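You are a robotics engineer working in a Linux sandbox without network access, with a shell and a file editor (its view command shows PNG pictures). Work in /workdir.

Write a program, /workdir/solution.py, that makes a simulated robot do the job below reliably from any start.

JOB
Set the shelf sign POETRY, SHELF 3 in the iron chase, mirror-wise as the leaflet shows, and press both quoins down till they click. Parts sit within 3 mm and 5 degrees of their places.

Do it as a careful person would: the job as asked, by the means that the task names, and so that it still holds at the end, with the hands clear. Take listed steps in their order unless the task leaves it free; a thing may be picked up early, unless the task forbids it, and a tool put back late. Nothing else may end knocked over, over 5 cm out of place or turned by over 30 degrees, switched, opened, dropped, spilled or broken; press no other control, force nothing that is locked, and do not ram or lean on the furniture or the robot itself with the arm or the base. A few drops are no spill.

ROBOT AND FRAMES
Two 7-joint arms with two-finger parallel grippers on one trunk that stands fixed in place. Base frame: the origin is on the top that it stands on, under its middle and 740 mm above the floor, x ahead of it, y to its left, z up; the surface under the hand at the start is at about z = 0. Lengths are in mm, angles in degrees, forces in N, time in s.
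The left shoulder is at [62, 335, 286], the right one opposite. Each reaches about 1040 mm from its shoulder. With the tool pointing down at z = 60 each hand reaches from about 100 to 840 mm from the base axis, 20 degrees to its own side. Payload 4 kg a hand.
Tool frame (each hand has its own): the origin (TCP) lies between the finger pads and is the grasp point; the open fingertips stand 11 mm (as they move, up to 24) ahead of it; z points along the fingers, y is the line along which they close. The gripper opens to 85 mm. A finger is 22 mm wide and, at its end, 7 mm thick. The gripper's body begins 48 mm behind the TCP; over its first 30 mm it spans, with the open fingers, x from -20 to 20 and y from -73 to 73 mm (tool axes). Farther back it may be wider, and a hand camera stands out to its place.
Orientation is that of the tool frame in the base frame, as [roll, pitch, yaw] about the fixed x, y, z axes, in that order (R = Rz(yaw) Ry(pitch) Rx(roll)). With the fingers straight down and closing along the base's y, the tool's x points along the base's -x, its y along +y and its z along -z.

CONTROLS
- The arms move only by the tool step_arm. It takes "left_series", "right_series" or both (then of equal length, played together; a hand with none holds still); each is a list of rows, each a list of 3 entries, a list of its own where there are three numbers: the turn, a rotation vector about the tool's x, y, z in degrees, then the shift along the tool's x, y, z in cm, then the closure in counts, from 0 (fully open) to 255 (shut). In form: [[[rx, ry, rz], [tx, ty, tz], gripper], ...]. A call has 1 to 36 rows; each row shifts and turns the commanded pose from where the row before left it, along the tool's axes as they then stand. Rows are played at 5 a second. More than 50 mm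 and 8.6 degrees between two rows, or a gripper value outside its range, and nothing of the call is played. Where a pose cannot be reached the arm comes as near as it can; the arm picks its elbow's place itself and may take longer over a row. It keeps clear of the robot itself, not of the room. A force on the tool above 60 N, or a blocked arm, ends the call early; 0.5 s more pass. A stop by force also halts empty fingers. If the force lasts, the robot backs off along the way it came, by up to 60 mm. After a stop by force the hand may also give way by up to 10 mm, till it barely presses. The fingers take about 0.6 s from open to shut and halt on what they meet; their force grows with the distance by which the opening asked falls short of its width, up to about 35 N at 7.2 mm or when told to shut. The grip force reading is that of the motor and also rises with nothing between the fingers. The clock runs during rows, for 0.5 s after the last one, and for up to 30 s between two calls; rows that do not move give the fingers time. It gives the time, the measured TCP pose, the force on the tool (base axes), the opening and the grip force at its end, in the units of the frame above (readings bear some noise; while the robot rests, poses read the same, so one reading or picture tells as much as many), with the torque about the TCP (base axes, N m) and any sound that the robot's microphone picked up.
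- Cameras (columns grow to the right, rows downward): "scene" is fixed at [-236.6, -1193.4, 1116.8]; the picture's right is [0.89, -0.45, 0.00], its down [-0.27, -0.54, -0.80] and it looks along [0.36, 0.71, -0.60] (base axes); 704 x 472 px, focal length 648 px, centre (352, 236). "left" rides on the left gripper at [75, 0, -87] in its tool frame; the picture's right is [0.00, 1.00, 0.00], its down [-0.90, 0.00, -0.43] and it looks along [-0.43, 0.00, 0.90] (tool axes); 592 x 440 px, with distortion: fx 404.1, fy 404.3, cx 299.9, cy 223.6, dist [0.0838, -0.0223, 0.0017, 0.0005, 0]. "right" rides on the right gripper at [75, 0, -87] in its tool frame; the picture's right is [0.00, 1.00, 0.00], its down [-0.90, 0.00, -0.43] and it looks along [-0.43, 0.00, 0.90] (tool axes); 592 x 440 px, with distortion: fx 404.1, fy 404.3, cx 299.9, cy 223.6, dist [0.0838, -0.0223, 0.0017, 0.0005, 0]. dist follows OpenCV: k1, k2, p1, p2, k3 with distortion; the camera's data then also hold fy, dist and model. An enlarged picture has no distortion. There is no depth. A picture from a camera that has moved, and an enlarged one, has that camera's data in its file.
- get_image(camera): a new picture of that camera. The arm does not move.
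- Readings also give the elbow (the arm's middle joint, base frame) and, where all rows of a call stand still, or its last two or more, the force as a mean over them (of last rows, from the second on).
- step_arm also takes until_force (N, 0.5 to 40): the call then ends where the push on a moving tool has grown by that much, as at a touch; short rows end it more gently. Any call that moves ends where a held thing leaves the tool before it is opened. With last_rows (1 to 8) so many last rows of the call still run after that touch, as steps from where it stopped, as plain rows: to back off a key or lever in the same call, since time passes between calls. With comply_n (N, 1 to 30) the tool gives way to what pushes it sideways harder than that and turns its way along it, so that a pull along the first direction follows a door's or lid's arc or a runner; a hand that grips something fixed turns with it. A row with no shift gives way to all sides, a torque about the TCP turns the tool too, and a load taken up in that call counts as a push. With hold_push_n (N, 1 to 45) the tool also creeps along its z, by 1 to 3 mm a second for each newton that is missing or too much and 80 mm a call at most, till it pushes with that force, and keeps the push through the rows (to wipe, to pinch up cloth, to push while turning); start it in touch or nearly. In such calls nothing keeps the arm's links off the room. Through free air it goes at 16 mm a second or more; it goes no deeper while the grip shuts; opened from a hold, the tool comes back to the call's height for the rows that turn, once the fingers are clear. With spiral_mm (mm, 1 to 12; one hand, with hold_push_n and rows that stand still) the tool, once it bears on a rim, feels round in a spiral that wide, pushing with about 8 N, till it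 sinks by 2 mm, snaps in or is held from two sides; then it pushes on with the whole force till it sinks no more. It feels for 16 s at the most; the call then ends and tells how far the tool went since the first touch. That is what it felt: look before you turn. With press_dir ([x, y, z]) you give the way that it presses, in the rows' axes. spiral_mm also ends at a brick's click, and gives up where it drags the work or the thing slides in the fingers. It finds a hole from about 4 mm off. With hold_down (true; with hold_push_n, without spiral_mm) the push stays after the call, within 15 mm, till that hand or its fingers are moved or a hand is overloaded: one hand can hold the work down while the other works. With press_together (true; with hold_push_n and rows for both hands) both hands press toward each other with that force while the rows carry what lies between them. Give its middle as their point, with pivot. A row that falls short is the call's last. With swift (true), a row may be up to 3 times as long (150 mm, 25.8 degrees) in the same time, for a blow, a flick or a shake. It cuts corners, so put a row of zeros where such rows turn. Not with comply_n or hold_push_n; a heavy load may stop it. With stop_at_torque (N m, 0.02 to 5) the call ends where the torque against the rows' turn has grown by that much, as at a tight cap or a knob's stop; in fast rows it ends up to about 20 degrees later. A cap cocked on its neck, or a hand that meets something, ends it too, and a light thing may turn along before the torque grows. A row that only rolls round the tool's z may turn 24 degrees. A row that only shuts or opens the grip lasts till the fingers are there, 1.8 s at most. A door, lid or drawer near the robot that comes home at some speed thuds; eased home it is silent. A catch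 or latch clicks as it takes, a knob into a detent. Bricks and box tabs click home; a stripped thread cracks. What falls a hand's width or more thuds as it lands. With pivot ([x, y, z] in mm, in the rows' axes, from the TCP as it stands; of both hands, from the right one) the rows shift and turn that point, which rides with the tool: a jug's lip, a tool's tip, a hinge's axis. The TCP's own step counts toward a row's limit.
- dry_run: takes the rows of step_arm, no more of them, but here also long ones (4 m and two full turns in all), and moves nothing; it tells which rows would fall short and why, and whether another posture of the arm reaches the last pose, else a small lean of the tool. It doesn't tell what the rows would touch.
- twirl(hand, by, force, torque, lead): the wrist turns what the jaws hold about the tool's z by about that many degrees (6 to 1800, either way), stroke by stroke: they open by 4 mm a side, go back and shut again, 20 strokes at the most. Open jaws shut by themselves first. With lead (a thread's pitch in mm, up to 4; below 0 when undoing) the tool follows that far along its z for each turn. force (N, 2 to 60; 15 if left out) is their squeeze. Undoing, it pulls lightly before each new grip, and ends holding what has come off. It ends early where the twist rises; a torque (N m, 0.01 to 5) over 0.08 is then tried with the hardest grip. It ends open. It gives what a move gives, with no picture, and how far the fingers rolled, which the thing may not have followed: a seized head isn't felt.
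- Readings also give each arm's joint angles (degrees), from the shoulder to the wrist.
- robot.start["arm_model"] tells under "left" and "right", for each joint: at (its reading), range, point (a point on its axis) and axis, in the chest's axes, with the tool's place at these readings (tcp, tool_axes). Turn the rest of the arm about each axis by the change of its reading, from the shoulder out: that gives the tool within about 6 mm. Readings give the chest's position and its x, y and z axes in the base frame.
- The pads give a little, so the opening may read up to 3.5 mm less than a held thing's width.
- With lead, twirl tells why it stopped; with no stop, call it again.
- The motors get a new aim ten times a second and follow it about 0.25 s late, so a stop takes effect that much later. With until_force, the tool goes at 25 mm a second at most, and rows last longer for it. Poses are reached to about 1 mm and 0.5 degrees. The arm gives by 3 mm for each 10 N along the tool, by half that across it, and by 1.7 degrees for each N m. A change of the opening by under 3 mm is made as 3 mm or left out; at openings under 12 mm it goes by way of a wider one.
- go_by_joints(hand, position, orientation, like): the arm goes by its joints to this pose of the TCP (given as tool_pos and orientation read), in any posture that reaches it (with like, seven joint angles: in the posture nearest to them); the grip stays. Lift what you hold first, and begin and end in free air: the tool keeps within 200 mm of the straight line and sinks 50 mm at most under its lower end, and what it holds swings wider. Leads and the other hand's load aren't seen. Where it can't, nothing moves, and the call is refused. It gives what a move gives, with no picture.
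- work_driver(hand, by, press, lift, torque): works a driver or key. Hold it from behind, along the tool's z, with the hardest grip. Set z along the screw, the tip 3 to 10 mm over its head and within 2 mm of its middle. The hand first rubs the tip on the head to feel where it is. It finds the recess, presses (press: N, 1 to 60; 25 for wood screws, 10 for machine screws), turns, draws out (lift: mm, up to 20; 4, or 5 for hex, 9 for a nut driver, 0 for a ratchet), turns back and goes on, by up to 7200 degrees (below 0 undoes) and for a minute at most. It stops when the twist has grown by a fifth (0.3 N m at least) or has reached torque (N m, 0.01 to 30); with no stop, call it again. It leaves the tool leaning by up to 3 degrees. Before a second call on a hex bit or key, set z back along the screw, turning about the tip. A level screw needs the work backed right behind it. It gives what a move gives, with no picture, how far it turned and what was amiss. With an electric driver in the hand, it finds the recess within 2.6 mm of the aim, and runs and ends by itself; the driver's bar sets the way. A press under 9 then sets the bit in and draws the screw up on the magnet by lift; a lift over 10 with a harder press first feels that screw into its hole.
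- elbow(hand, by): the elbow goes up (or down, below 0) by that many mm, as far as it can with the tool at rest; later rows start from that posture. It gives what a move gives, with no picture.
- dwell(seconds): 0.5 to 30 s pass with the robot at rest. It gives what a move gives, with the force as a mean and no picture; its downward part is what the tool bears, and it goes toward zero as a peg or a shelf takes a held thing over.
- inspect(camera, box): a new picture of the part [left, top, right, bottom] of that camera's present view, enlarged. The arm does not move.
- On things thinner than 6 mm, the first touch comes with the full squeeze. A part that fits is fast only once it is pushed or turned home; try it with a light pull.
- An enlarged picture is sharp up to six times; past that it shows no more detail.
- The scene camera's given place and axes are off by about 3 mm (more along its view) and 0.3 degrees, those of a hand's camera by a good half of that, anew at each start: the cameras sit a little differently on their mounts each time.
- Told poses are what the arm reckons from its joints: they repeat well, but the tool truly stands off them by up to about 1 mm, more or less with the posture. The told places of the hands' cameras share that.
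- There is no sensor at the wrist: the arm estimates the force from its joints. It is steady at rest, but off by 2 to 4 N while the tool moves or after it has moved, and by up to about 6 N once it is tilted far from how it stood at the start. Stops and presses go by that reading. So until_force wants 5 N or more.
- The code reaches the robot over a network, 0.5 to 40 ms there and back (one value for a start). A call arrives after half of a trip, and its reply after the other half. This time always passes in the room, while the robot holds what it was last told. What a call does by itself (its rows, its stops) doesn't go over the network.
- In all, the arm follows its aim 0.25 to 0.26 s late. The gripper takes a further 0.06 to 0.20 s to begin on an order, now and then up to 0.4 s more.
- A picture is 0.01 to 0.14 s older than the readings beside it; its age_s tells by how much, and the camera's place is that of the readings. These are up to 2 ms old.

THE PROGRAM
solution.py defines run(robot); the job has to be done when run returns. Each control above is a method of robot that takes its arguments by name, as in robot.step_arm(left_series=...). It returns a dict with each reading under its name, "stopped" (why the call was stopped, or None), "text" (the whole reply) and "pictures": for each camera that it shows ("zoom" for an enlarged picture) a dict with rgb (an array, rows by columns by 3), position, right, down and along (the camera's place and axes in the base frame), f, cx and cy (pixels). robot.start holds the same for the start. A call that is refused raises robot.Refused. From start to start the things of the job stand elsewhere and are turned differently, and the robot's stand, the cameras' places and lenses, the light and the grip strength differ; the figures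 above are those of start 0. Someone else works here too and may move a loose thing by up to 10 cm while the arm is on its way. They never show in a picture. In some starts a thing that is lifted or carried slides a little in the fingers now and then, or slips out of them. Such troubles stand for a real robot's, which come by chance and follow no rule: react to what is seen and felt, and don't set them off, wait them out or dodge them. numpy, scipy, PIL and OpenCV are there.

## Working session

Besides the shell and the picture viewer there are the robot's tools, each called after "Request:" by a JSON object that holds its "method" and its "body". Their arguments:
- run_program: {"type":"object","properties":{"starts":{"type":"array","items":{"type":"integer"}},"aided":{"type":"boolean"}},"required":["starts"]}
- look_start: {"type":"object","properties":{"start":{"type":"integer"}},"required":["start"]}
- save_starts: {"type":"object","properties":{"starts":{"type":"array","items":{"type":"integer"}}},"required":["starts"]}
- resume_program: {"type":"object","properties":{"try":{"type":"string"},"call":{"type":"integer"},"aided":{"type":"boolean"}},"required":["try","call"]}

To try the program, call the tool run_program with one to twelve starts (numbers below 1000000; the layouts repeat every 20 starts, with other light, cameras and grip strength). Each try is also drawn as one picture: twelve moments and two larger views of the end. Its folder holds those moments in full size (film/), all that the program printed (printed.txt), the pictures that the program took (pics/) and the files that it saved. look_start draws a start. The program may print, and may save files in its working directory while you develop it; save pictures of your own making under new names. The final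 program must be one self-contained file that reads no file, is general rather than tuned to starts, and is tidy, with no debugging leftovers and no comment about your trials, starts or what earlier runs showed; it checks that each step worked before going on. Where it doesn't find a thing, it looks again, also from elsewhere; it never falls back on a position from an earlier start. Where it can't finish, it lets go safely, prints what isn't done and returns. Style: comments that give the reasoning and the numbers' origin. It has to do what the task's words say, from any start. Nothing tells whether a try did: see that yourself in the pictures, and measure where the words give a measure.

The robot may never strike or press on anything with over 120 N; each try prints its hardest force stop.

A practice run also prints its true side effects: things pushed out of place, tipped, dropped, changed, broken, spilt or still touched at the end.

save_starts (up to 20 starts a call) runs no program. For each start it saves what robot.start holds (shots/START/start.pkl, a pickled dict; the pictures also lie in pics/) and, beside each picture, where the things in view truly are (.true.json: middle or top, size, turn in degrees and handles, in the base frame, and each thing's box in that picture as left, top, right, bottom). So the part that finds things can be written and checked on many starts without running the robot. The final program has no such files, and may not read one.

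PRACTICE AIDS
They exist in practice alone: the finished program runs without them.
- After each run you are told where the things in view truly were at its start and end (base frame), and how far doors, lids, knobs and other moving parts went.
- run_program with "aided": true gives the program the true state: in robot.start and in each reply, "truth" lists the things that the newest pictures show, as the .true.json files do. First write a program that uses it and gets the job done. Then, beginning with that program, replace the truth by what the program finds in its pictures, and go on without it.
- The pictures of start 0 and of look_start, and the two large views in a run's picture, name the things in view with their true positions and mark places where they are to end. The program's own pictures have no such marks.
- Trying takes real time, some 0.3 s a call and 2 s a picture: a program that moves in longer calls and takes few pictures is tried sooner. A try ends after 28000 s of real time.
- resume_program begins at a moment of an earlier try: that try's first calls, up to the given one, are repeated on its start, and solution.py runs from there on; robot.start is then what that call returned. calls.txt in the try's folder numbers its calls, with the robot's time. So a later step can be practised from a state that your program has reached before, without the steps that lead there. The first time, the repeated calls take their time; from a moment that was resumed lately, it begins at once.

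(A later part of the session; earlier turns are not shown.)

```bash
cd /workdir && cat src/55_hunt.py src/60_hand.py
```

```text
# ---------------------------------------------------------------------------
# Finding a part that has fallen. It may lie on any face, aslant, or on top of other
# things, so its whole pose is searched for, in views from several sides.
# ---------------------------------------------------------------------------

def box_faces(size, count=4):
    """Points spread over a box's faces, and their normals, as long as their share of area."""
    steps = (np.arange(count) + .5) / count - .5
    points, normals = [], []
    for axis, side, a, b in itertools.product(range(3), (-1, 1), steps, steps):
        points.append(np.roll((side / 2, a, b), axis) * size)
        normals.append(np.eye(3)[axis] * side * size.prod() / size[axis] / count ** 2)
    return np.array(points), np.array(normals)


class Hunt:
    DIRECTIONS = 8      # edges are sorted by direction, so that clutter across them doesn't count

    def __init__(self, scene, kind, views, middle):
        """The views are (view, the table's colour in it)."""
        self.kind, self.reach = kind, 110 + kind.size.max() / 2
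        self.charts = [Chart(view, table, middle, self.reach, 1.) for view, table in views]
        self.grid = self.charts[0].points
        self.heights = np.zeros(self.grid.shape[:2], np.float32)
        for box in sorted(scene.obstacles(), key=lambda box: corners(box)[:, 2].max()):
            hull = cv2.convexHull(np.int32(np.rint((corners(box) - self.grid[0, 0])[:, :2])))
            cv2.fillConvexPoly(self.heights, hull, corners(box)[:, 2].max())
        # The known things' places are unsure by a mm; that mustn't lift a part onto them.
        self.ground = cv2.erode(self.heights, np.ones((4, 4)))
        self.evidence = [self.weigh(scene, chart) for chart in self.charts]
        self.fronts = [self.front_in(chart.view) for chart in self.charts]
        self.edges = [self.edges_in(chart.view) for chart in self.charts]
        self.outline = Outline(solid_edges(corners((frame(), kind.size))), 12, least=4)

    def cells(self, points, eye=None):
        """The grid's cells under the points, or in line with them and the eye."""
        if eye is not None:
            points = eye + (points - eye) * (eye[2] - Chart.HEIGHT) / (eye[2] - points[..., 2:])
        index = np.clip(np.int32(points - self.grid[0, 0] + .5), 0, len(self.grid) - 1)
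        return index[..., 1], index[..., 0]

    def weigh(self, scene, chart):
        """1 where only the lost part explains the colour, -1 where it speaks against it."""
        material, masks = self.kind.material, chart.masks
        in_chase = CHASE.covers(scene.chase, chart.points, 4)
        dark = (masks['grey'] | masks['table']) & (chart.light < np.where(in_chase, -.25, -.7))
        weights = np.where(masks[material] & ~dark, 1., -1.)
        if material in ('wood', 'grey'):
            weights[dark] = -.2     # iron and shadow, but just as well ink or a shaded side
        alike = [part.box for part in scene.loose if part.kind.material == material]
        alike += moved(scene.chase, [part.box for part in scene.forme
                                     if part.kind.material == material])
        alike += scene.tall_boxes()
        if material == 'brown':
            alike += [box for tray in scene.trays for box in moved(tray, TRAY.boxes)]
        known = np.zeros_like(chart.valid)
        known[chart.valid] = chart.covered(alike, chart.valid, 2.5)
        weights[known & (weights > -1)] = 0
        # On set letters, it shows by hiding their ink.
        for part in scene.forme if material == 'wood' else ():
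            for line in part.kind.glyph[:1] if part.kind.is_letter else ():
                ink = np.zeros(weights.shape, np.uint8)
                cv2.fillPoly(ink, [np.stack(self.cells(carry(
                    scene.chase @ part.pose, np.insert(line, 2, part.kind.size[2] / 2, 1)),
                    chart.view.eye)[::-1], 1) for line in part.kind.glyph], 1)
                ink = cv2.erode(ink, np.ones((3, 3))) > 0
                weights[ink] = np.where(dark[ink], -2, 2)
        return cv2.GaussianBlur(weights * chart.valid, (0, 0), 1.5)

    def front_in(self, view):
        """For each cell, the height at which its line of sight meets a known thing."""
        front = np.zeros_like(self.heights)
        for z in range(3, 31, 3):
            ray = (self.grid - view.eye) * (view.eye[2] - z) / (view.eye[2] - Chart.HEIGHT)
            front[self.heights[self.cells(view.eye + ray)] >= z] = z
        return front

    def edges_in(self, view):
        """The edge strength across each direction, widened to 1.5 mm either way."""
        width = 2 * int(1.5 * view.focal / view.eye[2]) + 1
        steps = [np.linalg.norm(view.slopes[0] * np.cos(a) + view.slopes[1] * np.sin(a), axis=2)
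                 for a in np.arange(self.DIRECTIONS) * np.pi / self.DIRECTIONS]
        across = [np.maximum(step - np.roll(steps, self.DIRECTIONS // 2, 0)[k], 0)
                  for k, step in enumerate(steps)]
        return np.array([cv2.blur(cv2.dilate(step / (step + EDGE_STEP), np.ones((width, width))),
                                  (width, width)) for step in across])

    def sighting(self, near):
        """The middle of the most telling patch in the first view, or None."""
        chart, size = self.charts[0], np.sort(self.kind.size)
        patches = chart.blobs(chart.tidied(self.evidence[0] > .3, 5, 6), 60, 5 * size[1] * size[2],
                              whole=False)
        if not patches:
            return None
        return chart.points[max(patches, key=lambda patch: patch.sum() / (
            50 + np.linalg.norm((chart.points[patch].mean(0) - near)[:2])))].mean(0)

    def settle(self, axes, places):
        """The middles of parts that are turned so and lowered at these (x, y)."""
        points = np.vstack([self.outline.points, corners((frame(), self.kind.size))])
        places = np.insert(places, 2, 0, axis=1)
        points = points @ axes.transpose(0, 2, 1) + places[:, None]
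        places[:, 2] = (self.ground[self.cells(points)] - points[..., 2]).max(1)
        return places

    def likeness(self, axes, places):
        """How well each pose agrees with the colours and the edges of all views."""
        def placed(points):
            return points @ axes.transpose(0, 2, 1) + places[:, None]

        spots, areas = box_faces(self.kind.size)
        spots, points = placed(spots), placed(self.outline.points)
        ahead = placed(self.outline.points + self.outline.along)
        total = 0
        for chart, evidence, front, edges in zip(self.charts, self.evidence, self.fronts,
                                                 self.edges):
            view = chart.view
            sight = ((view.eye - places)[:, None] @ axes)[:, 0]
            sight /= np.linalg.norm(sight, axis=1, keepdims=True)
            cells = self.cells(spots, view.eye)
            shown = np.maximum(sight @ areas.T, 0) * (spots[..., 2] > front[cells] - 1)
            total += (evidence[cells] * shown).sum(1) / np.abs(areas).sum() * 4
            cells, pixels = self.cells(points, view.eye), view.project(points)
            shown = ((self.outline.faces @ sight.T).max(1).T > 0) & chart.valid[cells]
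            shown &= points[..., 2] > front[cells] - 1
            along = view.project(ahead) - pixels
            direction = np.arctan2(-along[..., 0], along[..., 1]) / np.pi * self.DIRECTIONS
            column, row = np.clip(np.int32(pixels + .5), 0, np.array(edges.shape[:0:-1]) - 1).T
            strength = edges[np.int32(np.rint(direction)) % self.DIRECTIONS, row.T, column.T]
            total += 2 * ((strength - .3) * shown).mean(1)
        return total / len(self.charts)

    def search(self, near, reach):
        """The likeliest pose of the part's box, from each face that it may lie on."""
        def poses(x, y, *angles, rest):
            axes = Rotation.from_euler('xyz', np.column_stack(angles), True).as_matrix() @ rest
            return axes, self.settle(axes, np.column_stack([x, y]))

        def misfit(values, rest):
            axes, places = poses(*values, rest=rest)
            # Of two poses that look alike, the lower one is the likelier to rest.
            return places[:, 2] / 300 - self.likeness(axes, places)

        results = []
        lean = np.degrees(np.arctan(30 / self.kind.size.max()))
        for rest in self.kind.rests[:3]:
            result = differential_evolution(
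                misfit, [(near[0] - reach, near[0] + reach), (near[1] - reach, near[1] + reach),
                         (-45, 45), (-lean, lean), (-10, 190)], args=(rest,), popsize=40,
                maxiter=70, tol=0, vectorized=True, updating='deferred', polish=False, seed=0)
            axes, places = poses(*result.x[:, None], rest=rest)
            results.append((-result.fun, frame(places[0], axes[0])))
        return results

    def printed_side(self, pose):
        """The letter's two poses whose face is on the side of this box that shows ink."""
        spots, areas = box_faces(self.kind.size, 8)
        points = carry(pose, spots * np.where(areas, 1, .85))
        inked, seen = np.zeros((2, len(points)))
        for chart, front in zip(self.charts, self.fronts):
            cells, sight = self.cells(points, chart.view.eye), chart.view.eye - pose[:3, 3]
            facing = np.sign(areas) @ (sight @ pose[:3, :3]) / np.linalg.norm(sight)
            shown = np.maximum(facing - .1, 0) * chart.valid[cells] * (points[:, 2] > front[cells])
            seen += shown
            inked += shown * ~(chart.masks['wood'] | chart.masks['brown'])[cells]
        # Ink covers a quarter of a face or more. A side that is out of sight counts as
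        # half of that, so it wins where all the others are bare.
        sides = [(inked[side].sum() + .25) / (seen[side].sum() + 2) for side in
                 (areas @ spin(Y, turn)[:, 2] > 1e-6 for turn in range(0, 360, 90))]
        axes = spin(Y, 90 * np.argmax(sides))
        return [pose @ frame(axes=axes @ spin(Z, turn)) for turn in (0, 180)]

    def refined(self, pose, blockers):
        views = [chart.view for chart in self.charts]
        lean = min(6, 300 / self.kind.size.max())
        for freedoms in 2 * (on_table(2.5, 4), [(False, Z, 2.5), (True, X, lean), (True, Y, lean)]):
            pose, score = fit(views, self.kind.outline, pose, freedoms, blockers, rounds=3)
        return score, pose

    def find(self, scene, near):
        """The part, if it is near this point."""
        results = self.search(near, 20 + self.kind.size.max() / 3)
        best, pose = max(results, key=lambda result: result[0])
        # Bare table scores about 0, a reglet in a tray of its own colour 0.6, others over 1.
        if best < .3:
            return None
        poses = (self.printed_side(pose) if self.kind.is_letter
                 else [pose for score, pose in results if score > best - .15])
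        blockers = [(middle, size - 3) for middle, size in scene.obstacles()]
        score, pose = max((self.refined(pose, blockers) for pose in poses), key=lambda r: r[0])
        self.score = score
        flat = laid_flat(self.kind, pose, scene.floor_under(pose[:3, 3]))
        if np.abs(carry(flat, self.kind.vertices) - carry(pose, self.kind.vertices)).max() < 2.5:
            pose = flat
        return Part(self.kind, pose)


# ---------------------------------------------------------------------------
# The hands. Their fingers always close along a level line, so a pose is a place,
# a yaw (the way to the camera's side) and a tilt about that line.
# ---------------------------------------------------------------------------

SHOULDER = np.array([62., 335, 286])    # the left one
WRIST = 310.                            # behind the TCP, from the arm model
STRETCH = (255, 715)                    # wrist to shoulder: the elbow's range, less 20
TWIST = 160                             # yaw against the arm's plane: the last joint's range
CAMERA = np.array([75, 0, -87.])
WIDE_OPEN = 85.
PAD_WIDTH, PAD_THICKNESS = 22., 7.5
# The gripper's scale, as the robot reads it: (opening, counts).
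COUNTS = ((0, 255), (8.4, 230), (18, 200), (35, 150), (52.2, 100), (68.4, 50), (85, 0))


class Mishap(Exception):
    """A step went otherwise than meant; looking again may put it right."""


class Stuck(Exception):
    """There is no way on."""


def pointing(place, yaw, tilt=0.):
    return frame(place, spin(Z, yaw) @ np.diag([1, -1, -1]) @ spin(Y, tilt))


def yaw_and_tilt(pose):
    return heading(pose[:3, 1]) + 90, np.degrees(np.arctan2(pose[2, 0], -pose[2, 2]))


def tip_ahead(opening):
    """The fingers swing on 57 mm links: 11 mm ahead of the TCP when open, 24 when shut."""
    return np.sqrt(57.1 ** 2 - (opening / 2 - 6) ** 2) - 32.85


def finger_boxes(opening):
    """In the tool frame: the two pads, then the fingers' backs, knuckles and links."""
    tip, inner = tip_ahead(opening), opening / 2
    links = np.interp(opening, (0, WIDE_OPEN), (50, 33))
    return [box_between((-x, side * inner, tip - start), (x, side * (inner + thick), tip - end))
            for x, thick, start, end in ((PAD_WIDTH / 2, PAD_THICKNESS, 0, 37), (7.5, 13.5, 6, 37),
                                         (14, 32, 36, 55), (20, links, 55, 72))
            for side in (-1, 1)]


def hand_boxes(opening):
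    """The fingers, then the body, palm, wrist, and the camera with its bracket."""
    body = np.interp(opening, (0, WIDE_OPEN), (63, 73))
    return finger_boxes(opening) + [
        box_between((-20, -body, -85), (20, body, tip_ahead(opening) - 72)),
        box_between((-38, -43, -150), (38, 43, -72)),
        box_between((-47, -47, -WRIST), (47, 47, -150)),
        box_between((0, -48, -185), (75, 48, -140)),
        box_between(CAMERA - 20, CAMERA + 20)]


def pad_outline():
    """The light strips on the wide open pads. Their short ends count more: they fix x."""
    edges = []
    for side in (-1, 1):
        def edge(y0, z0, y1, z1):
            return [((11, side * y0, z0), (11, side * y1, z1), X, X, False)]
        edges += edge(44.3, -26.3, 44.3, 5.8) + edge(49.6, -26.3, 49.6, 5.8)
        edges += 3 * edge(44.3, -26.3, 49.6, -26.3) + 2 * edge(44.3, 7.8, 49.6, 7.8)
    return Outline(edges, 1)


class Hand:
    STILL = [[0, 0, 0], [0, 0, 0]]

    def __init__(self, robot, name):
        self.robot, self.name, self.readings = robot, name, robot.start
        self.side = 1 if name == 'left' else -1
        self.shoulder = SHOULDER * (1, self.side, 1)
        self.aim = self.pose        # rows are steps from the commanded pose, so it is tracked
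        self.counts = 0
        self.parked = self.heard_click = False
        self.eye = CAMERA           # the camera's place in the tool frame
        self.table = None           # the table's colour as this camera renders it

    def read(self, what):
        return self.readings[f'{self.name}_{what}']

    @property
    def pose(self):
        axes = Rotation.from_euler('xyz', self.read('orientation'), degrees=True).as_matrix()
        return frame(self.read('tool_pos'), axes)

    # -- looking

    def picture(self, box=(0, 0, 592, 440)):
        """Enlarged pictures come without distortion, even those of the whole view."""
        return self.robot.inspect(camera=self.name, box=list(box))['pictures']['zoom']

    def view(self, zoom_on=None):
        pose = self.pose
        fingers = moved(pose, finger_boxes(self.read('opening')))
        view = View(self.picture(), carry(pose, self.eye), fingers)
        if zoom_on is None:
            return view
        pixels = view.project(corners(zoom_on))
        low, high = pixels.min(0) - 25, pixels.max(0) + 25
        box = np.clip([*low, *high], (0, 0, 60, 60), (532, 380, 592, 440))
        return View(self.picture(box.tolist()), view.eye, fingers)

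    def calibrate(self):
        """The camera sits up to 5 mm off its given place; the open pads show by how much."""
        picture = dict(self.picture())
        self.table = table_colour(View(picture, CAMERA))
        for axis in ('right', 'down', 'along'):
            picture[axis] = np.array(picture[axis]) @ self.pose[:3, :3]
        pads, score = max((fit([View(picture, CAMERA)], pad_outline(), frame(z * Z),
                               [(False, axis, 5) for axis in (X, Y, Z)], rounds=5)
                           for z in (-4, 0, 4)), key=lambda result: result[1])
        if score > .6:
            self.eye = CAMERA - pads[:3, 3]

    # -- planning ways. In polar terms round the shoulder a way neither cuts in too near
    # it nor winds the last joint past its end.

    def polar(self, pose, twist_near=0.):
        out = pose[:3, 3] - self.shoulder
        yaw, tilt = yaw_and_tilt(pose)
        twist = twist_near + wrapped(yaw - heading(out) - twist_near)
        return np.array([np.hypot(*out[:2]), heading(out), pose[2, 3], twist, tilt])

    def from_polar(self, radius, azimuth, z, twist, tilt):
        place = self.shoulder * (X + Y) + spin(Z, azimuth) @ (radius, 0, z)
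        return pointing(place, azimuth + twist, tilt)

    @property
    def twist(self):
        """The last joint tells which way round the hand is wound."""
        return self.polar(self.aim, -self.side * self.read('joint angles')[6])[3]

    def strain(self, pose):
        """A rough price for holding this pose; infinite where it is plainly out of reach."""
        wrist = carry(pose, -WRIST * Z) - self.shoulder
        stretch, twist = np.linalg.norm(wrist), abs(self.polar(pose)[3])
        if not STRETCH[0] < stretch < STRETCH[1] or np.hypot(*wrist[:2]) < 200 or twist > TWIST:
            return np.inf
        return max(0, abs(stretch - 480) - 150) / 8 + max(0, twist - 110) / 8

    def route(self, start, goal, obstacles, boxes, twist=0.):
        """Poses from start to goal that keep the boxes (tool frame) clear, or None."""
        ends = self.polar(start, twist), self.polar(goal)
        # No gap is asked on the way that the two ends don't have themselves.
        gap = min(10, *(clearance(moved(end, boxes), obstacles) - 1 for end in (start, goal)))
        detours = [[]] + [[(min(end[0], radius) if radius < 450 else radius, end[1],
                            max(end[2], height), end[3], 0) for end in ends]
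                          for height in (0, 160, 300) for radius in (380, 450, 300)]
        for detour in detours:
            stops, poses = np.array([ends[0], *detour, ends[1]]), []
            for a, b in zip(stops, stops[1:]):
                steps = 1 + int(np.abs((b - a) / (40, 5, 40, 14, 7)).max())
                poses += [self.from_polar(*(a + (b - a) * (k + 1) / steps)) for k in range(steps)]
            stretches = [np.linalg.norm(carry(pose, -WRIST * Z) - self.shoulder) for pose in poses]
            if (STRETCH[0] - 10 < min(stretches) and max(stretches) < STRETCH[1] + 10
                    and all(clearance(moved(pose, boxes), obstacles) >= gap for pose in poses)):
                return poses[:-1] + [goal]
        return None

    def rows(self, poses, mm=45., degrees=8.):
        """The rows from the present aim through the poses. A mere roll may be faster."""
        rows, here = [], self.aim
        for pose in poses:
            turn = Rotation.from_matrix(here[:3, :3].T @ pose[:3, :3]).as_rotvec(degrees=True)
            shift = pose[:3, 3] - here[:3, 3]
            count = 1 + int(max(np.linalg.norm(shift) / mm, np.linalg.norm(turn) / degrees))
            axes = here[:3, :3]
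            for _ in range(count):
                rows.append([(turn / count).tolist(), (shift @ axes / count / 10).tolist(),
                             self.counts])
                axes = axes @ spin(turn / count, 1)
            here = pose
        return rows

    def can_follow(self, *legs):
        """The robot's own word on joint limits and on keeping clear of itself."""
        some = [pose for leg in legs for pose in leg[::-1][::1 + len(leg) // 14][::-1]]
        try:
            reply = self.robot.dry_run(**{f'{self.name}_series': self.rows(some, 1e4, 170)})
        except self.robot.Refused:
            return False
        return 'every row is in reach' in reply['text']

    # -- moving

    def play(self, rows, **options):
        """Play rows, 36 a call; return why they were stopped, if they were."""
        for first in range(0, len(rows), 36):
            self.readings = self.robot.step_arm(
                **{f'{self.name}_series': rows[first:first + 36]}, **options)
            self.heard_click |= any(sound in str(self.readings.get('heard'))
                                    for sound in ('snap', 'click'))
            if self.readings['stopped']:
                self.aim = self.pose
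                return self.readings['stopped']
        return None

    def move(self, poses, mm=45., **options):
        """Go through the poses; return what kept the hand from the last one, if anything."""
        stopped = self.play(self.rows(poses, mm), **options)
        if stopped:
            return stopped
        self.aim, pose = poses[-1], self.pose
        if np.linalg.norm((pose - self.aim)[:3, 3]) > 8 or angle_between(pose, self.aim) > 4:
            self.aim = pose
            return 'it fell short'
        return None

    def go(self, poses, mm=45., **options):
        """Move through free air."""
        stopped = self.move(poses, mm, **options)
        if stopped:
            raise Mishap(f'the {self.name} hand stopped: {stopped}')
        # Friction leaves the arm up to 1 mm off its aim at random, while a stop leaves
        # the tracked aim off for good. Taking a part of each miss sorts out the two.
        turn = Rotation.from_matrix(self.pose[:3, :3] @ self.aim[:3, :3].T).as_rotvec(degrees=True)
        self.aim = frame(.7 * self.aim[:3, 3] + .3 * self.pose[:3, 3],
                         spin(turn, .3) @ self.aim[:3, :3])

    @property
    def is_contorted(self):
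        """Rows let the elbow drift, at worst till the upper arm leans back over the shoulder."""
        joints = self.read('joint angles')
        return joints[1] < 0 or abs(joints[2]) > 90

    def swing_to(self, pose):
        """Go by joints, high in the air, into the plain posture with the elbow up."""
        _, azimuth, _, twist, _ = self.polar(pose)
        try:
            self.readings = self.robot.go_by_joints(
                hand=self.name, position=pose[:3, 3].tolist(),
                orientation=Rotation.from_matrix(pose[:3, :3]).as_euler('xyz', True).tolist(),
                like=[-self.side * azimuth, 25, 0, 90, 0, 80, -self.side * twist])
        except self.robot.Refused as refusal:
            raise Mishap(f'the {self.name} hand could not swing over: {refusal}') from None
        self.aim = self.pose

    def set_opening(self, opening, now=True):
        """Without now, the fingers go there during the next move."""
        self.counts = int(round(np.interp(opening, *zip(*COUNTS))))
        if now:
            self.play([[*self.STILL, self.counts]])
```

```bash
cd /workdir && cat src/70_plan.py src/80_job.py
```

```text
# ---------------------------------------------------------------------------
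# Where each part belongs, and the moves that get it there
# ---------------------------------------------------------------------------

HOVER = 45.         # carried this much higher, a part clears letters in a tray by 16 mm
SET_DOWN = 1.2      # a part is let go this far up, as the tool's height is unsure by 1 mm


class Slot:
    """A part's home in the chase's frame, and where along it the fingers may hold it."""

    def __init__(self, name, x, y, offsets, turn=0, gap=0.):
        self.kind, self.offsets = KINDS[name], offsets
        self.home = at_rest(self.kind, spin(Z, turn), (x, y), CHASE.floor)
        self.release = shifted(self.home, -gap * Y)


def leaflet_slots():
    """The leaflet's steps. Mirrored, the lines read from the right wall leftward."""
    slots, far = [], FAR_WALL
    for line in (['quad', *'POETRY', 'quad'], [*'SHELF', 'word space', '3']):
        right = RIGHT_WALL
        for name in line:
            width = KINDS[name].size[0]
            # The pads stay 2 mm short of the neighbour; more, if they lean towards it.
            offset = min(0, (width - PAD_WIDTH) / 2 - 2)
            slots.append(Slot(name, right - width / 2, far - 17, (offset, offset - 3)))
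            right -= width
        middle = RIGHT_WALL - KINDS['long reglet'].size[0] / 2
        if 'word space' in line:
            # Only over the word space is the line low enough to leave room for a finger.
            slots.append(Slot('long reglet', middle, far - 41, [slots[-2].home[0, 3] - middle + 1]))
        else:
            # Here there is no such room: the reglet is put down short and pushed home.
            slots.append(Slot('long reglet', middle, far - 41, (0, -20, 20), gap=18))
        far -= 48
    # The short reglet is held beside the low quad. The quoins lie between the lugs.
    return slots + [Slot('short reglet', RIGHT_WALL - 167, FAR_WALL - 48, (21,), turn=90),
                    Slot('blue quoin', 7.5 - RIGHT_WALL, 6.8, (0,), turn=90),
                    Slot('red quoin', 14.8, 7.5 - FAR_WALL, (0,))]


SLOTS = leaflet_slots()


class Move:
    """Which hand takes a part at which pose, how far opened, and where it puts it."""

    def __init__(self, hand, part, pick, opening):
        self.hand, self.part, self.pick, self.opening = hand, part, pick, opening
        self.width = width_for(pick, part.box)
        self.put = None
        self.slot = None    # stays None for a move to a free spot


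def width_for(tool, box):
    return np.abs(tool[:3, 1] @ box[0][:3, :3]) @ box[1]


def gripping(box, tip, yaw, tilt):
    """The tool's pose whose fingertips end at this point once they hold the box."""
    tool = pointing(tip, yaw, tilt)
    return tool @ frame(-tip_ahead(min(width_for(tool, box), WIDE_OPEN)) * Z)


def room(tool, opening, obstacles):
    """The hand's least gap to the obstacles. Its bulk, roughly modelled, counts 5 mm less."""
    boxes = moved(tool, hand_boxes(opening))
    fingers, bulk = boxes[:4], boxes[4:]
    lowest = min(corners(box)[:, 2].min() for box in bulk)
    return min(clearance(fingers, obstacles), clearance(bulk, obstacles) - 5, lowest - 5)


def release_opening(width):
    return min(WIDE_OPEN, width + 6)


class Planner:
    def __init__(self, scene, hands, make_way):
        self.scene, self.hands, self.make_way = scene, hands, make_way

    # -- grips: each is (price, tool pose, the tool's pose at the slot or its tilt at a spot)

    def setting_grips(self, part, slot):
        """Shallow grips across the line, as the fingers have to stay above the walls."""
        kind = part.kind
        depth = 5.5 + RELIEF * kind.is_letter
        poses = [pose for pose in (part.pose @ frame(axes=axes) for axes in kind.alike)
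                 if pose[2, 2] > .9]
        for offset, yaw, tilt in itertools.product(slot.offsets, (0, 180), (0, 12, -12, 24, -24)):
            grip = gripping((frame(), kind.size), (offset, 0, kind.size[2] / 2 - depth), yaw, tilt)
            price = abs(tilt) / 2 + abs(offset - slot.offsets[0]) / 3
            for pose in poses:
                yield price, pose @ grip, self.scene.chase @ slot.release @ grip

    @staticmethod
    def level_yaws(part):
        """The yaws at which the fingers close squarely on two upright faces."""
        level = part.pose[:3, np.argmin(np.abs(part.pose[2, :3]))]
        return [yaw for yaw in heading(level) + np.arange(0, 360, 90)
                if width_for(pointing(Z, yaw), part.box) < WIDE_OPEN - 10]

    @staticmethod
    def tip_over_middle(part, up, tilt, margin):
        """How far above the part's middle the tips must end for the pads to clear the table."""
        half_height = np.abs(up @ part.pose[:3, :3]) @ part.kind.size / 2
        return max(-4, margin + PAD_WIDTH / 2 * abs(np.sin(np.radians(tilt))) - half_height)

    def rolling_grips(self, part):
        """Grips from which a quarter turn about the fingers' line brings the top up.

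        The hand starts low on the camera's side and ends with the camera on top.
        """
        tops = [part.pose[:3, :3] @ axes[:, 2] for axes in part.kind.alike]
        for yaw, tilt in itertools.product(self.level_yaws(part), (-30, -24, -36)):
            ahead = spin(Z, yaw)[:, 0]
            if all(top[2] < -.9 for top in tops) or any(top @ ahead > .9 for top in tops):
                tip = (part.place + Z * self.tip_over_middle(part, Z, tilt, 1.5)
                       + ahead * self.tip_over_middle(part, ahead, tilt + 90, 1.5))
                yield abs(tilt + 30) / 2, gripping(part.box, tip, yaw, tilt), tilt + 90

    def shifting_grips(self, part):
        """Any grip that will do to take a part out of a tight spot."""
        for yaw, tilt in itertools.product(self.level_yaws(part), (0, 15, -15, 30, -30, 45, 60)):
            ahead = spin(Z, yaw)[:, 0]
            length = np.abs(ahead @ part.pose[:3, :3]) @ part.kind.size
            deep = self.tip_over_middle(part, Z, tilt, 2.5)
            shallow = np.abs(part.pose[2, :3]) @ part.kind.size / 2 - 8
            for along, up in itertools.product((0, .2, -.2, .35, -.35), {deep, max(deep, shallow)}):
                tip = part.place + ahead * along * length + Z * up
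                yield (abs(tilt) / 3 + 20 * abs(along) + (up - deep) / 2,
                       gripping(part.box, tip, yaw, tilt), tilt)

    def next_grips(self, part, slot):
        upright = any((part.pose[:3, :3] @ axes)[2, 2] > .9 for axes in part.kind.alike)
        return self.setting_grips(part, slot) if upright else self.rolling_grips(part)

    # -- sifting them

    def drop_at(self, put, width):
        """How far above its seat a part has to be let go, for the fingers to clear the rest."""
        forme = [(slot.home, slot.kind.size) for slot in SLOTS[:len(self.scene.forme)]]
        obstacles = moved(self.scene.chase, CHASE.boxes + forme) + self.scene.tall_boxes()
        for drop in np.arange(SET_DOWN, 8.5, .5):
            if all(room(shifted(put, drop * Z), opening, obstacles) > 1.4
                   for opening in (width, release_opening(width))):
                return drop
        return None

    def picks(self, part, grips, obstacles, gap):
        """(move, aim) for the grips that a hand reaches with this gap to spare, best first."""
        priced = []
        for (price, pick, aim), hand in itertools.product(grips, self.hands):
            price += hand.strain(pick) + (hand.strain(aim) if np.ndim(aim) else 0)
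            # Changing hands, and winding the wrist, take time.
            price += 5 * hand.parked + abs(hand.polar(pick)[3] - hand.twist) / 100
            if price < np.inf:
                priced.append((price, hand, pick, aim))
        for _, hand, pick, aim in sorted(priced, key=lambda entry: entry[0]):
            width = width_for(pick, part.box)
            opening = next((opening for opening in np.minimum(WIDE_OPEN, [width + 16, width + 9])
                            if min(room(shifted(pick, up * Z), opening, obstacles)
                                   for up in (0, HOVER)) > gap), None)
            if opening and (not np.ndim(aim) or self.drop_at(aim, width)):
                yield Move(hand, part, pick, opening), aim

    def free_spots(self, part, obstacles):
        """Spots on the bare table before the robot, where either hand works well."""
        side = max(part.kind.size) * .75 + 50
        spots = [np.array([x, y, 0]) for x in range(190, 500, 30) for y in range(-390, 391, 30)]
        spots = [spot for spot in spots
                 if clearance([(frame(spot), np.array([side, side, 60]))], obstacles) > 0]
        return sorted(spots, key=lambda spot: np.linalg.norm(spot - part.place))

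    def puts_on_table(self, move, tilt, slot, obstacles):
        """Poses that leave the part on a free spot from which its next move is easy."""
        hand, kind = move.hand, move.part.kind
        hold = np.linalg.inv(move.pick) @ move.part.pose
        for spot in self.free_spots(move.part, obstacles):
            for twist in sorted(range(-150, 151, 30), key=abs):
                axes = pointing(Z, heading(spot - hand.shoulder) + twist, tilt) @ hold
                later = Part(kind, at_rest(kind, axes[:3, :3], spot, 0))
                put = shifted(later.pose, SET_DOWN * Z) @ np.linalg.inv(hold)
                if (hand.strain(put) < 5 and room(put, move.opening, obstacles) > 6
                        and clearance([later.box], obstacles) > 15
                        and any(self.picks(later, self.next_grips(later, slot), obstacles, 4))):
                    yield put

    def is_playable(self, move, put, obstacles):
        """Whether there is a clear way for the whole move, and the robot can follow it."""
        hand, hover = move.hand, shifted(move.pick, HOVER * Z)
        load = moved(np.linalg.inv(move.pick), [move.part.box])
        there = hand.route(hand.aim, hover, obstacles, hand_boxes(move.opening), hand.twist)
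        onward = hand.route(hover, shifted(put, HOVER * Z), obstacles,
                            hand_boxes(move.width) + load)
        if not (there and onward):
            return False
        self.make_way(hand)
        return hand.can_follow(there, [move.pick, hover], onward, [put])

    def plan(self, part, slot):
        """The part's next move: to its slot or the right way up, else out of its corner."""
        obstacles = self.scene.obstacles(but=part)
        for grips, gap in ((self.next_grips(part, slot), 3), (self.shifting_grips(part), 3),
                           (self.next_grips(part, slot), 1), (self.shifting_grips(part), 1)):
            for move, aim in itertools.islice(self.picks(part, grips, obstacles, gap), 24):
                if np.ndim(aim):
                    puts, move.slot = [shifted(aim, self.drop_at(aim, move.width) * Z)], slot
                else:
                    puts = itertools.islice(self.puts_on_table(move, aim, slot, obstacles), 0, 40, 8)
                for move.put in puts:
                    if self.is_playable(move, move.put, obstacles):
                        return move
        return None

    def reach_any(self, options):
        """The first (hand, pose, way there) of these (price, hand, pose) that can be played."""
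        obstacles = self.scene.obstacles()
        priced = [(price + hand.strain(pose) + 5 * hand.parked, hand, pose)
                  for price, hand, pose in options]
        for price, hand, pose in sorted(priced, key=lambda entry: entry[0]):
            if price < np.inf and room(pose, WIDE_OPEN, obstacles) > 5:
                way = hand.route(hand.aim, pose, obstacles, hand_boxes(WIDE_OPEN), hand.twist)
                if way:
                    self.make_way(hand)
                    if hand.can_follow(way):
                        return hand, pose, way
        return None


# ---------------------------------------------------------------------------
# The job
# ---------------------------------------------------------------------------

ALOFT = 310.
TOUCH = 9.          # a touch, well above the 2 to 4 N by which the force reading is off
OVERSHOOT = 3.      # the arm gives 1.7 N a mm, so this pushes with 5 N; the chase slides at 13


class Job:
    def __init__(self, robot):
        self.hands = [Hand(robot, name) for name in ('left', 'right')]
        self.scene = Scene()
        self.planner = Planner(self.scene, self.hands, self.make_way)

    # -- getting about

    def travel(self, hand, goal, load=()):
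        boxes = hand_boxes(hand.read('opening')) + list(load)
        way = hand.route(hand.aim, goal, self.scene.obstacles(), boxes, hand.twist)
        if way is None:
            raise Mishap(f'no clear way for the {hand.name} hand')
        hand.parked = False
        hand.go(way)

    @staticmethod
    def lookout(hand, x, y, z):
        """A pose on the hand's own side whose camera looks straight down."""
        return pointing((x, hand.side * y, z), -90 * hand.side, 22)

    def go_aloft(self, hand, goal):
        """Going by joints may sink 50 mm, so it starts above the leaflet's top."""
        radius, azimuth, z, twist, _ = hand.polar(hand.aim, hand.twist)
        if z < ALOFT - 30:
            try:
                self.travel(hand, hand.from_polar(np.clip(radius, 330, 400), azimuth, ALOFT,
                                                  np.clip(twist, -130, 130), 0))
            except Mishap:
                if hand.pose[2, 3] < ALOFT / 2:
                    raise
        hand.parked = False
        hand.swing_to(goal)

    def park(self, hand):
        if not hand.parked:
            self.go_aloft(hand, self.lookout(hand, *SURVEY[-1]))
            hand.parked = True

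    def make_way(self, hand):
        for other in self.hands:
            if other is not hand:
                self.park(other)

    def rise(self, hand):
        """Go straight up till the fingertips are above all that lies about."""
        tips = carry(hand.aim, tip_ahead(hand.read('opening')) * Z)
        if tips[2] < HOVER + 10:
            hand.go([shifted(hand.aim, (HOVER + 12 - tips[2]) * Z)])

    # -- looking

    def survey(self, stations):
        """Look over the table from these (x, y, z) and their mirror images."""
        charts = []
        for hand in self.hands:
            self.make_way(hand)
            hand.set_opening(WIDE_OPEN)
            for station in stations:
                self.go_aloft(hand, self.lookout(hand, *station))
                if hand.table is None:
                    hand.calibrate()
                view = hand.view()
                charts.append(Chart(view, hand.table, view.eye, .8 * view.eye[2], 1.25))
        self.scene.find_fixtures(charts)
        self.scene.update(charts)

    def look_down_on(self, point, height, near=None, bearing=None):
        """Bring a camera over the point, by choice with the hand and yaw of the move near.

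        With a bearing, it looks from that side, 30 degrees off the vertical.
        """
        if bearing is None:
            asides = [0 * X] + [spin(Z, turn) @ X * .4 for turn in range(0, 360, 60)]
        else:
            asides = [spin(Z, bearing + turn) @ X * .6 for turn in (0, -25, 25)]
        options, tall = [], self.scene.tall_boxes()
        for hand, turn, tilt, aside in itertools.product(self.hands, range(0, 360, 30),
                                                         (25, 8, -5, 45), asides):
            yaw = turn + (yaw_and_tilt(near.pick)[0] if near else yaw_and_tilt(hand.aim)[0])
            pose = pointing(point * (X + Y) + (aside + Z) * height, yaw, tilt) @ frame(-CAMERA)
            x, y, z = (point - pose[:3, 3]) @ pose[:3, :3] - CAMERA
            # The picture spans 28 and 36 degrees from its middle, which is 25 off the tool's z.
            if (abs(heading((z, -x)) - 22) < 16 and abs(y) < .42 * np.hypot(x, z)
                    and not behind(tall, carry(pose, CAMERA), point[None], 20).any()):
                options.append((abs(wrapped(turn)) / 20 + abs(tilt - 20) / 5
                                + 12 * (aside is not asides[0])
                                + 12 * bool(near and near.hand is not hand), hand, pose))
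        found = self.planner.reach_any(options)
        if found is None:
            return None
        hand, _, way = found
        hand.set_opening(WIDE_OPEN, now=False)
        hand.parked = False
        hand.go(way)
        return hand

    def examine(self, part, near=None):
        """Look at a part from close by, and recognise it afresh."""
        height = max(175, 1.7 * part.kind.size.max())
        hand = self.look_down_on(part.place, height, near) or self.look_down_on(part.place, 320)
        self.scene.loose.remove(part)
        if hand is None:
            return
        view, before = hand.view(), list(self.scene.loose)
        self.scene.update([Chart(view, hand.table, part.place, .8 * height, height / 250)])
        for new in self.scene.loose:
            if new not in before and np.linalg.norm((new.place - part.place)[:2]) < 35:
                new.examined = True
                if new.kind.is_quoin:
                    new.pose = tell_bevel(hand.view(zoom_on=new.box), new)

    def find(self, slot):
        """A loose part for the slot, looking ever farther for one if need be."""
        def candidates():
            return [part for part in self.scene.loose if part.kind is slot.kind]

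        for stations in (SURVEY, *OTHER_SURVEYS, None):
            # What wasn't recognised, or was seen more often than it exists, may be it.
            for part in self.scene.suspects(slot.kind):
                if not candidates() and part in self.scene.loose:
                    self.examine(part)
            if candidates() or stations is None:
                break
            self.scene.loose = [part for part in self.scene.loose if part.examined]
            self.survey(stations)
        if not candidates():
            raise Stuck(f'the {slot.kind.name} is nowhere to be seen')
        return sorted(candidates(), key=lambda part: not part.examined)

    def refit_chase(self, view, hiding=()):
        """The chase is loose and the arm's error changes with its posture: measure it anew."""
        scene = self.scene
        hiding = [*hiding, *scene.forme_boxes(), *(part.box for part in scene.loose)]
        pose, score = fit([view], CHASE.outline, scene.chase, on_table(6, 2), hiding)
        if score < .45:
            raise Mishap('the chase is not where it was')
        scene.chase = pose

    def check_forme(self, view):
        """Measure the set parts that are in sight; return those that are not about home."""
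        scene, amiss = self.scene, []
        self.refit_chase(view)
        walls = moved(scene.chase, CHASE.boxes[1:])
        for part, slot in zip(scene.forme, SLOTS):
            pose = scene.chase @ part.pose
            if view.sees(corners((pose, part.kind.size))[1::2]).mean() < .5:
                continue
            pose, score = fit([view], part.kind.outline, pose, on_table(3, 4),
                              walls + scene.forme_boxes(but=part), rounds=3)
            if score > .4:
                part.pose = np.linalg.inv(scene.chase) @ pose
            else:
                amiss.append(part)
        return amiss

    # -- handling

    def pick_up(self, move):
        """Take the part; return its pose in the tool frame."""
        hand, part = move.hand, move.part
        hand.set_opening(move.opening, now=False)
        self.travel(hand, shifted(move.pick, HOVER * Z))
        pose, score = fit([hand.view()], part.kind.outline, part.pose, on_table(4, 5))
        part.examined = False       # whatever goes wrong from here on, look again
        if score < .5 or np.linalg.norm(pose[:3, 3] - part.place) > 3:
            raise Mishap(f'the {part.kind.name} is not where it was')
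        hold = np.linalg.inv(move.pick) @ part.pose
        pick = pose @ np.linalg.inv(hold)
        hand.go([shifted(pick, 25 * Z)])
        hand.go([pick], until_force=TOUCH)
        hold = shifted(hold, (pick - hand.pose)[:3, 3] @ pick[:3, :3] * (X + Z))
        hand.set_opening(0)
        if abs(hand.read('opening') - move.width) > 3:
            raise Mishap(f'the fingers did not close on the {part.kind.name}')
        self.scene.loose.remove(part)
        return hold

    def carry_over(self, move, hold):
        """Carry the part over its aim; return a view from there, and how it then sits."""
        hand, kind = move.hand, move.part.kind
        hand.go([shifted(hand.aim, HOVER * Z)])
        self.travel(hand, shifted(move.put, HOVER * Z), [(hold, kind.size)])
        view, tool = hand.view(), hand.pose
        x, y, z = tool[:3, :3].T
        pose, score = fit([view], kind.outline, tool @ hold,
                          [(False, x, 4), (False, z, 4), (True, y, 8)])
        self.note_hold(view, tool, hold, pose, score, kind)
        return view, hold

    def note_hold(self, *args):
        pass

    def let_go(self, hand, width):
        hand.move([hand.pose])      # take the push off first, or the fingers would flick the part
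        hand.set_opening(release_opening(width))
        self.rise(hand)

    def put_on_table(self, move, hold):
        hand, kind = move.hand, move.part.kind
        hand.go([shifted(move.put, 12 * Z)])
        hand.move([move.put], until_force=TOUCH)
        pose = hand.pose @ hold
        self.scene.loose.append(Part(kind, laid_flat(kind, pose, 0)))
        self.let_go(hand, move.width)

    def put_in_chase(self, move, view, hold):
        """Lower the part 3 mm or more short of its neighbours, and slide it against them."""
        hand, slot, scene = move.hand, move.slot, self.scene
        size = slot.kind.size
        self.refit_chase(view, [(hand.pose @ hold, size)])
        right, far = scene.chase[:3, :2].T
        seat = scene.chase @ slot.release
        put = min((seat @ frame(axes=axes) @ np.linalg.inv(hold) for axes in slot.kind.alike),
                  key=lambda pose: angle_between(pose, move.put))
        drop = max(SET_DOWN, move.put[2, 3] - put[2, 3])
        if slot.kind.is_quoin:
            # Its foot passes over the lugs till its side meets the reglet, then goes down.
            inward = right if slot.home[0, 3] < -80 else far
            level = (RIM + 1.5 - CHASE.floor) * Z
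            start = level - 3 * inward
            slides = [level + 1.5 * inward, level + .5 * inward, drop * Z]
        else:
            neighbours = moved(scene.chase, CHASE.boxes[1:]) + scene.forme_boxes()
            start = drop * Z + max(
                (-x * right - y * far for x in range(3, 10) for y in range(3, 8)),
                key=lambda by: clearance([(shifted(seat, by), size)], neighbours, 2.7)
                - np.linalg.norm(by) / 50)
            snug = drop * Z + (OVERSHOOT - 1) * far
            slides = [snug + start @ right * right, snug + OVERSHOOT * right]
        hand.go([shifted(put, start * (X + Y) + 26 * Z)])
        hand.go([shifted(put, start)], until_force=TOUCH)
        hand.move([shifted(put, by) for by in slides], mm=3, until_force=TOUCH + 3)
        self.note_put(hand, seat, hold)
        self.let_go(hand, move.width)
        scene.forme.append(Part(slot.kind, slot.release))
        return self.check_forme(hand.view())

    def note_put(self, *args):
        pass

    def shut_fingers_over(self, poses, hand):
        """Bring some hand's shut fingers over one of the poses; return the hand and the pose."""
        found = self.planner.reach_any([(3 * (other is not hand), other, shifted(pose, HOVER * Z))
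                                        for other in self.hands for pose in poses])
        if found is None:
            raise Mishap('no hand reaches into the chase')
        hand, hover, way = found
        hand.set_opening(0, now=False)
        hand.parked = False
        hand.go(way + [hover] * 3)
        self.check_forme(hand.view())
        return hand, shifted(hover, -HOVER * Z)

    def push_home(self, hand, slot):
        """Push the first reglet up to its line with the side of the shut fingers.

        They reach down to the floor, for pushed near its top the reglet would tip over.
        """
        scene = self.scene
        reglet, far = scene.forme[-1], scene.chase[:3, 1]
        behind_it = corners(reglet.box)[:, 1].min() - PAD_WIDTH / 2 - 4
        tcp = carry(scene.chase, (slot.home[0, 3], behind_it, CHASE.floor + 2.5 + tip_ahead(0)))
        hand, start = self.shut_fingers_over(
            [pointing(tcp, heading(far) + turn) for turn in (0, 180)], hand)
        hand.go([shifted(start, 28 * Z)])
        hand.go([start], until_force=TOUCH)
        travel = corners((slot.home, slot.kind.size))[:, 1].min() - PAD_WIDTH / 2 - behind_it
        hand.move([shifted(start, far * (travel + OVERSHOOT))], mm=4, until_force=TOUCH + 3)
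        self.note_put(hand, None, None)
        hand.go([shifted(start, far * (travel - 4))])
        self.rise(hand)
        reglet.pose = slot.home
        self.check_forme(hand.view())
        return hand

    def press_quoin(self, hand, slot):
        quoin = self.scene.chase @ slot.home
        top = carry(quoin, slot.kind.size[2] / 2 * Z)
        hand, press = self.shut_fingers_over(
            [pointing(top + tip_ahead(0) * Z, heading(quoin[:3, 0]) + turn) for turn in (0, 180)],
            hand)
        hand.heard_click = False
        hand.go([shifted(press, 20 * Z)])
        hand.move([shifted(press, -3 * Z)], until_force=6)
        for force in (20, 32, 45):
            if not hand.heard_click:
                hand.play([[*hand.STILL, hand.counts]] * 8, hold_push_n=force)
                self.note_put(hand, None, None)
        # The push leaves the commanded pose up to 25 mm under the measured one.
        hand.aim = hand.pose
        hand.play(hand.rows([shifted(hand.aim, 55 * Z)]))
        hand.aim = hand.pose
        hand.view()

    def fill(self, slot):
        for _ in range(14):
            try:
                for hand in self.hands:
                    if hand.is_contorted:
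                        self.park(hand)
                parts = self.find(slot)
                move = next(filter(None, (self.planner.plan(part, slot) for part in parts)), None)
                part = move.part if move else parts[0]
                if not part.examined:
                    self.examine(part, move)
                    continue
                if move is None:
                    raise Stuck(f'no hand can get at the {slot.kind.name}')
                view, hold = self.carry_over(move, self.pick_up(move))
                if move.slot is None:
                    self.put_on_table(move, hold)
                    continue
                self.put_in_chase(move, view, hold)
                if slot.release[1, 3] < slot.home[1, 3]:
                    self.push_home(move.hand, slot)
                return move.hand
            except Mishap as mishap:
                print(f'{mishap}; looking again')
                self.recover()
        raise Stuck(f'the {slot.kind.name} would not go in')

    def recover(self):
        for hand in self.hands:
            if hand.counts == 255:
                hand.set_opening(release_opening(hand.read('opening') + 6))
            self.rise(hand)

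    def work(self):
        if self.scene.chase is None:
            self.survey(SURVEY)
        for slot in SLOTS[len(self.scene.forme):]:
            hand = self.fill(slot)
        for slot in SLOTS[-2:]:
            self.press_quoin(hand, slot)
        for hand in self.hands:
            self.park(hand)


SURVEY = [(360, y, 410) for y in (90, 225, 360, 490)]
OTHER_SURVEYS = [[(x, y, 300) for y in (20, 170, 320, 470)] for x in (430, 300)]


def run(robot):
    job = Job(robot)
    try:
        job.work()
    except Stuck as stuck:
        print(f'Not done: {stuck}.')
```

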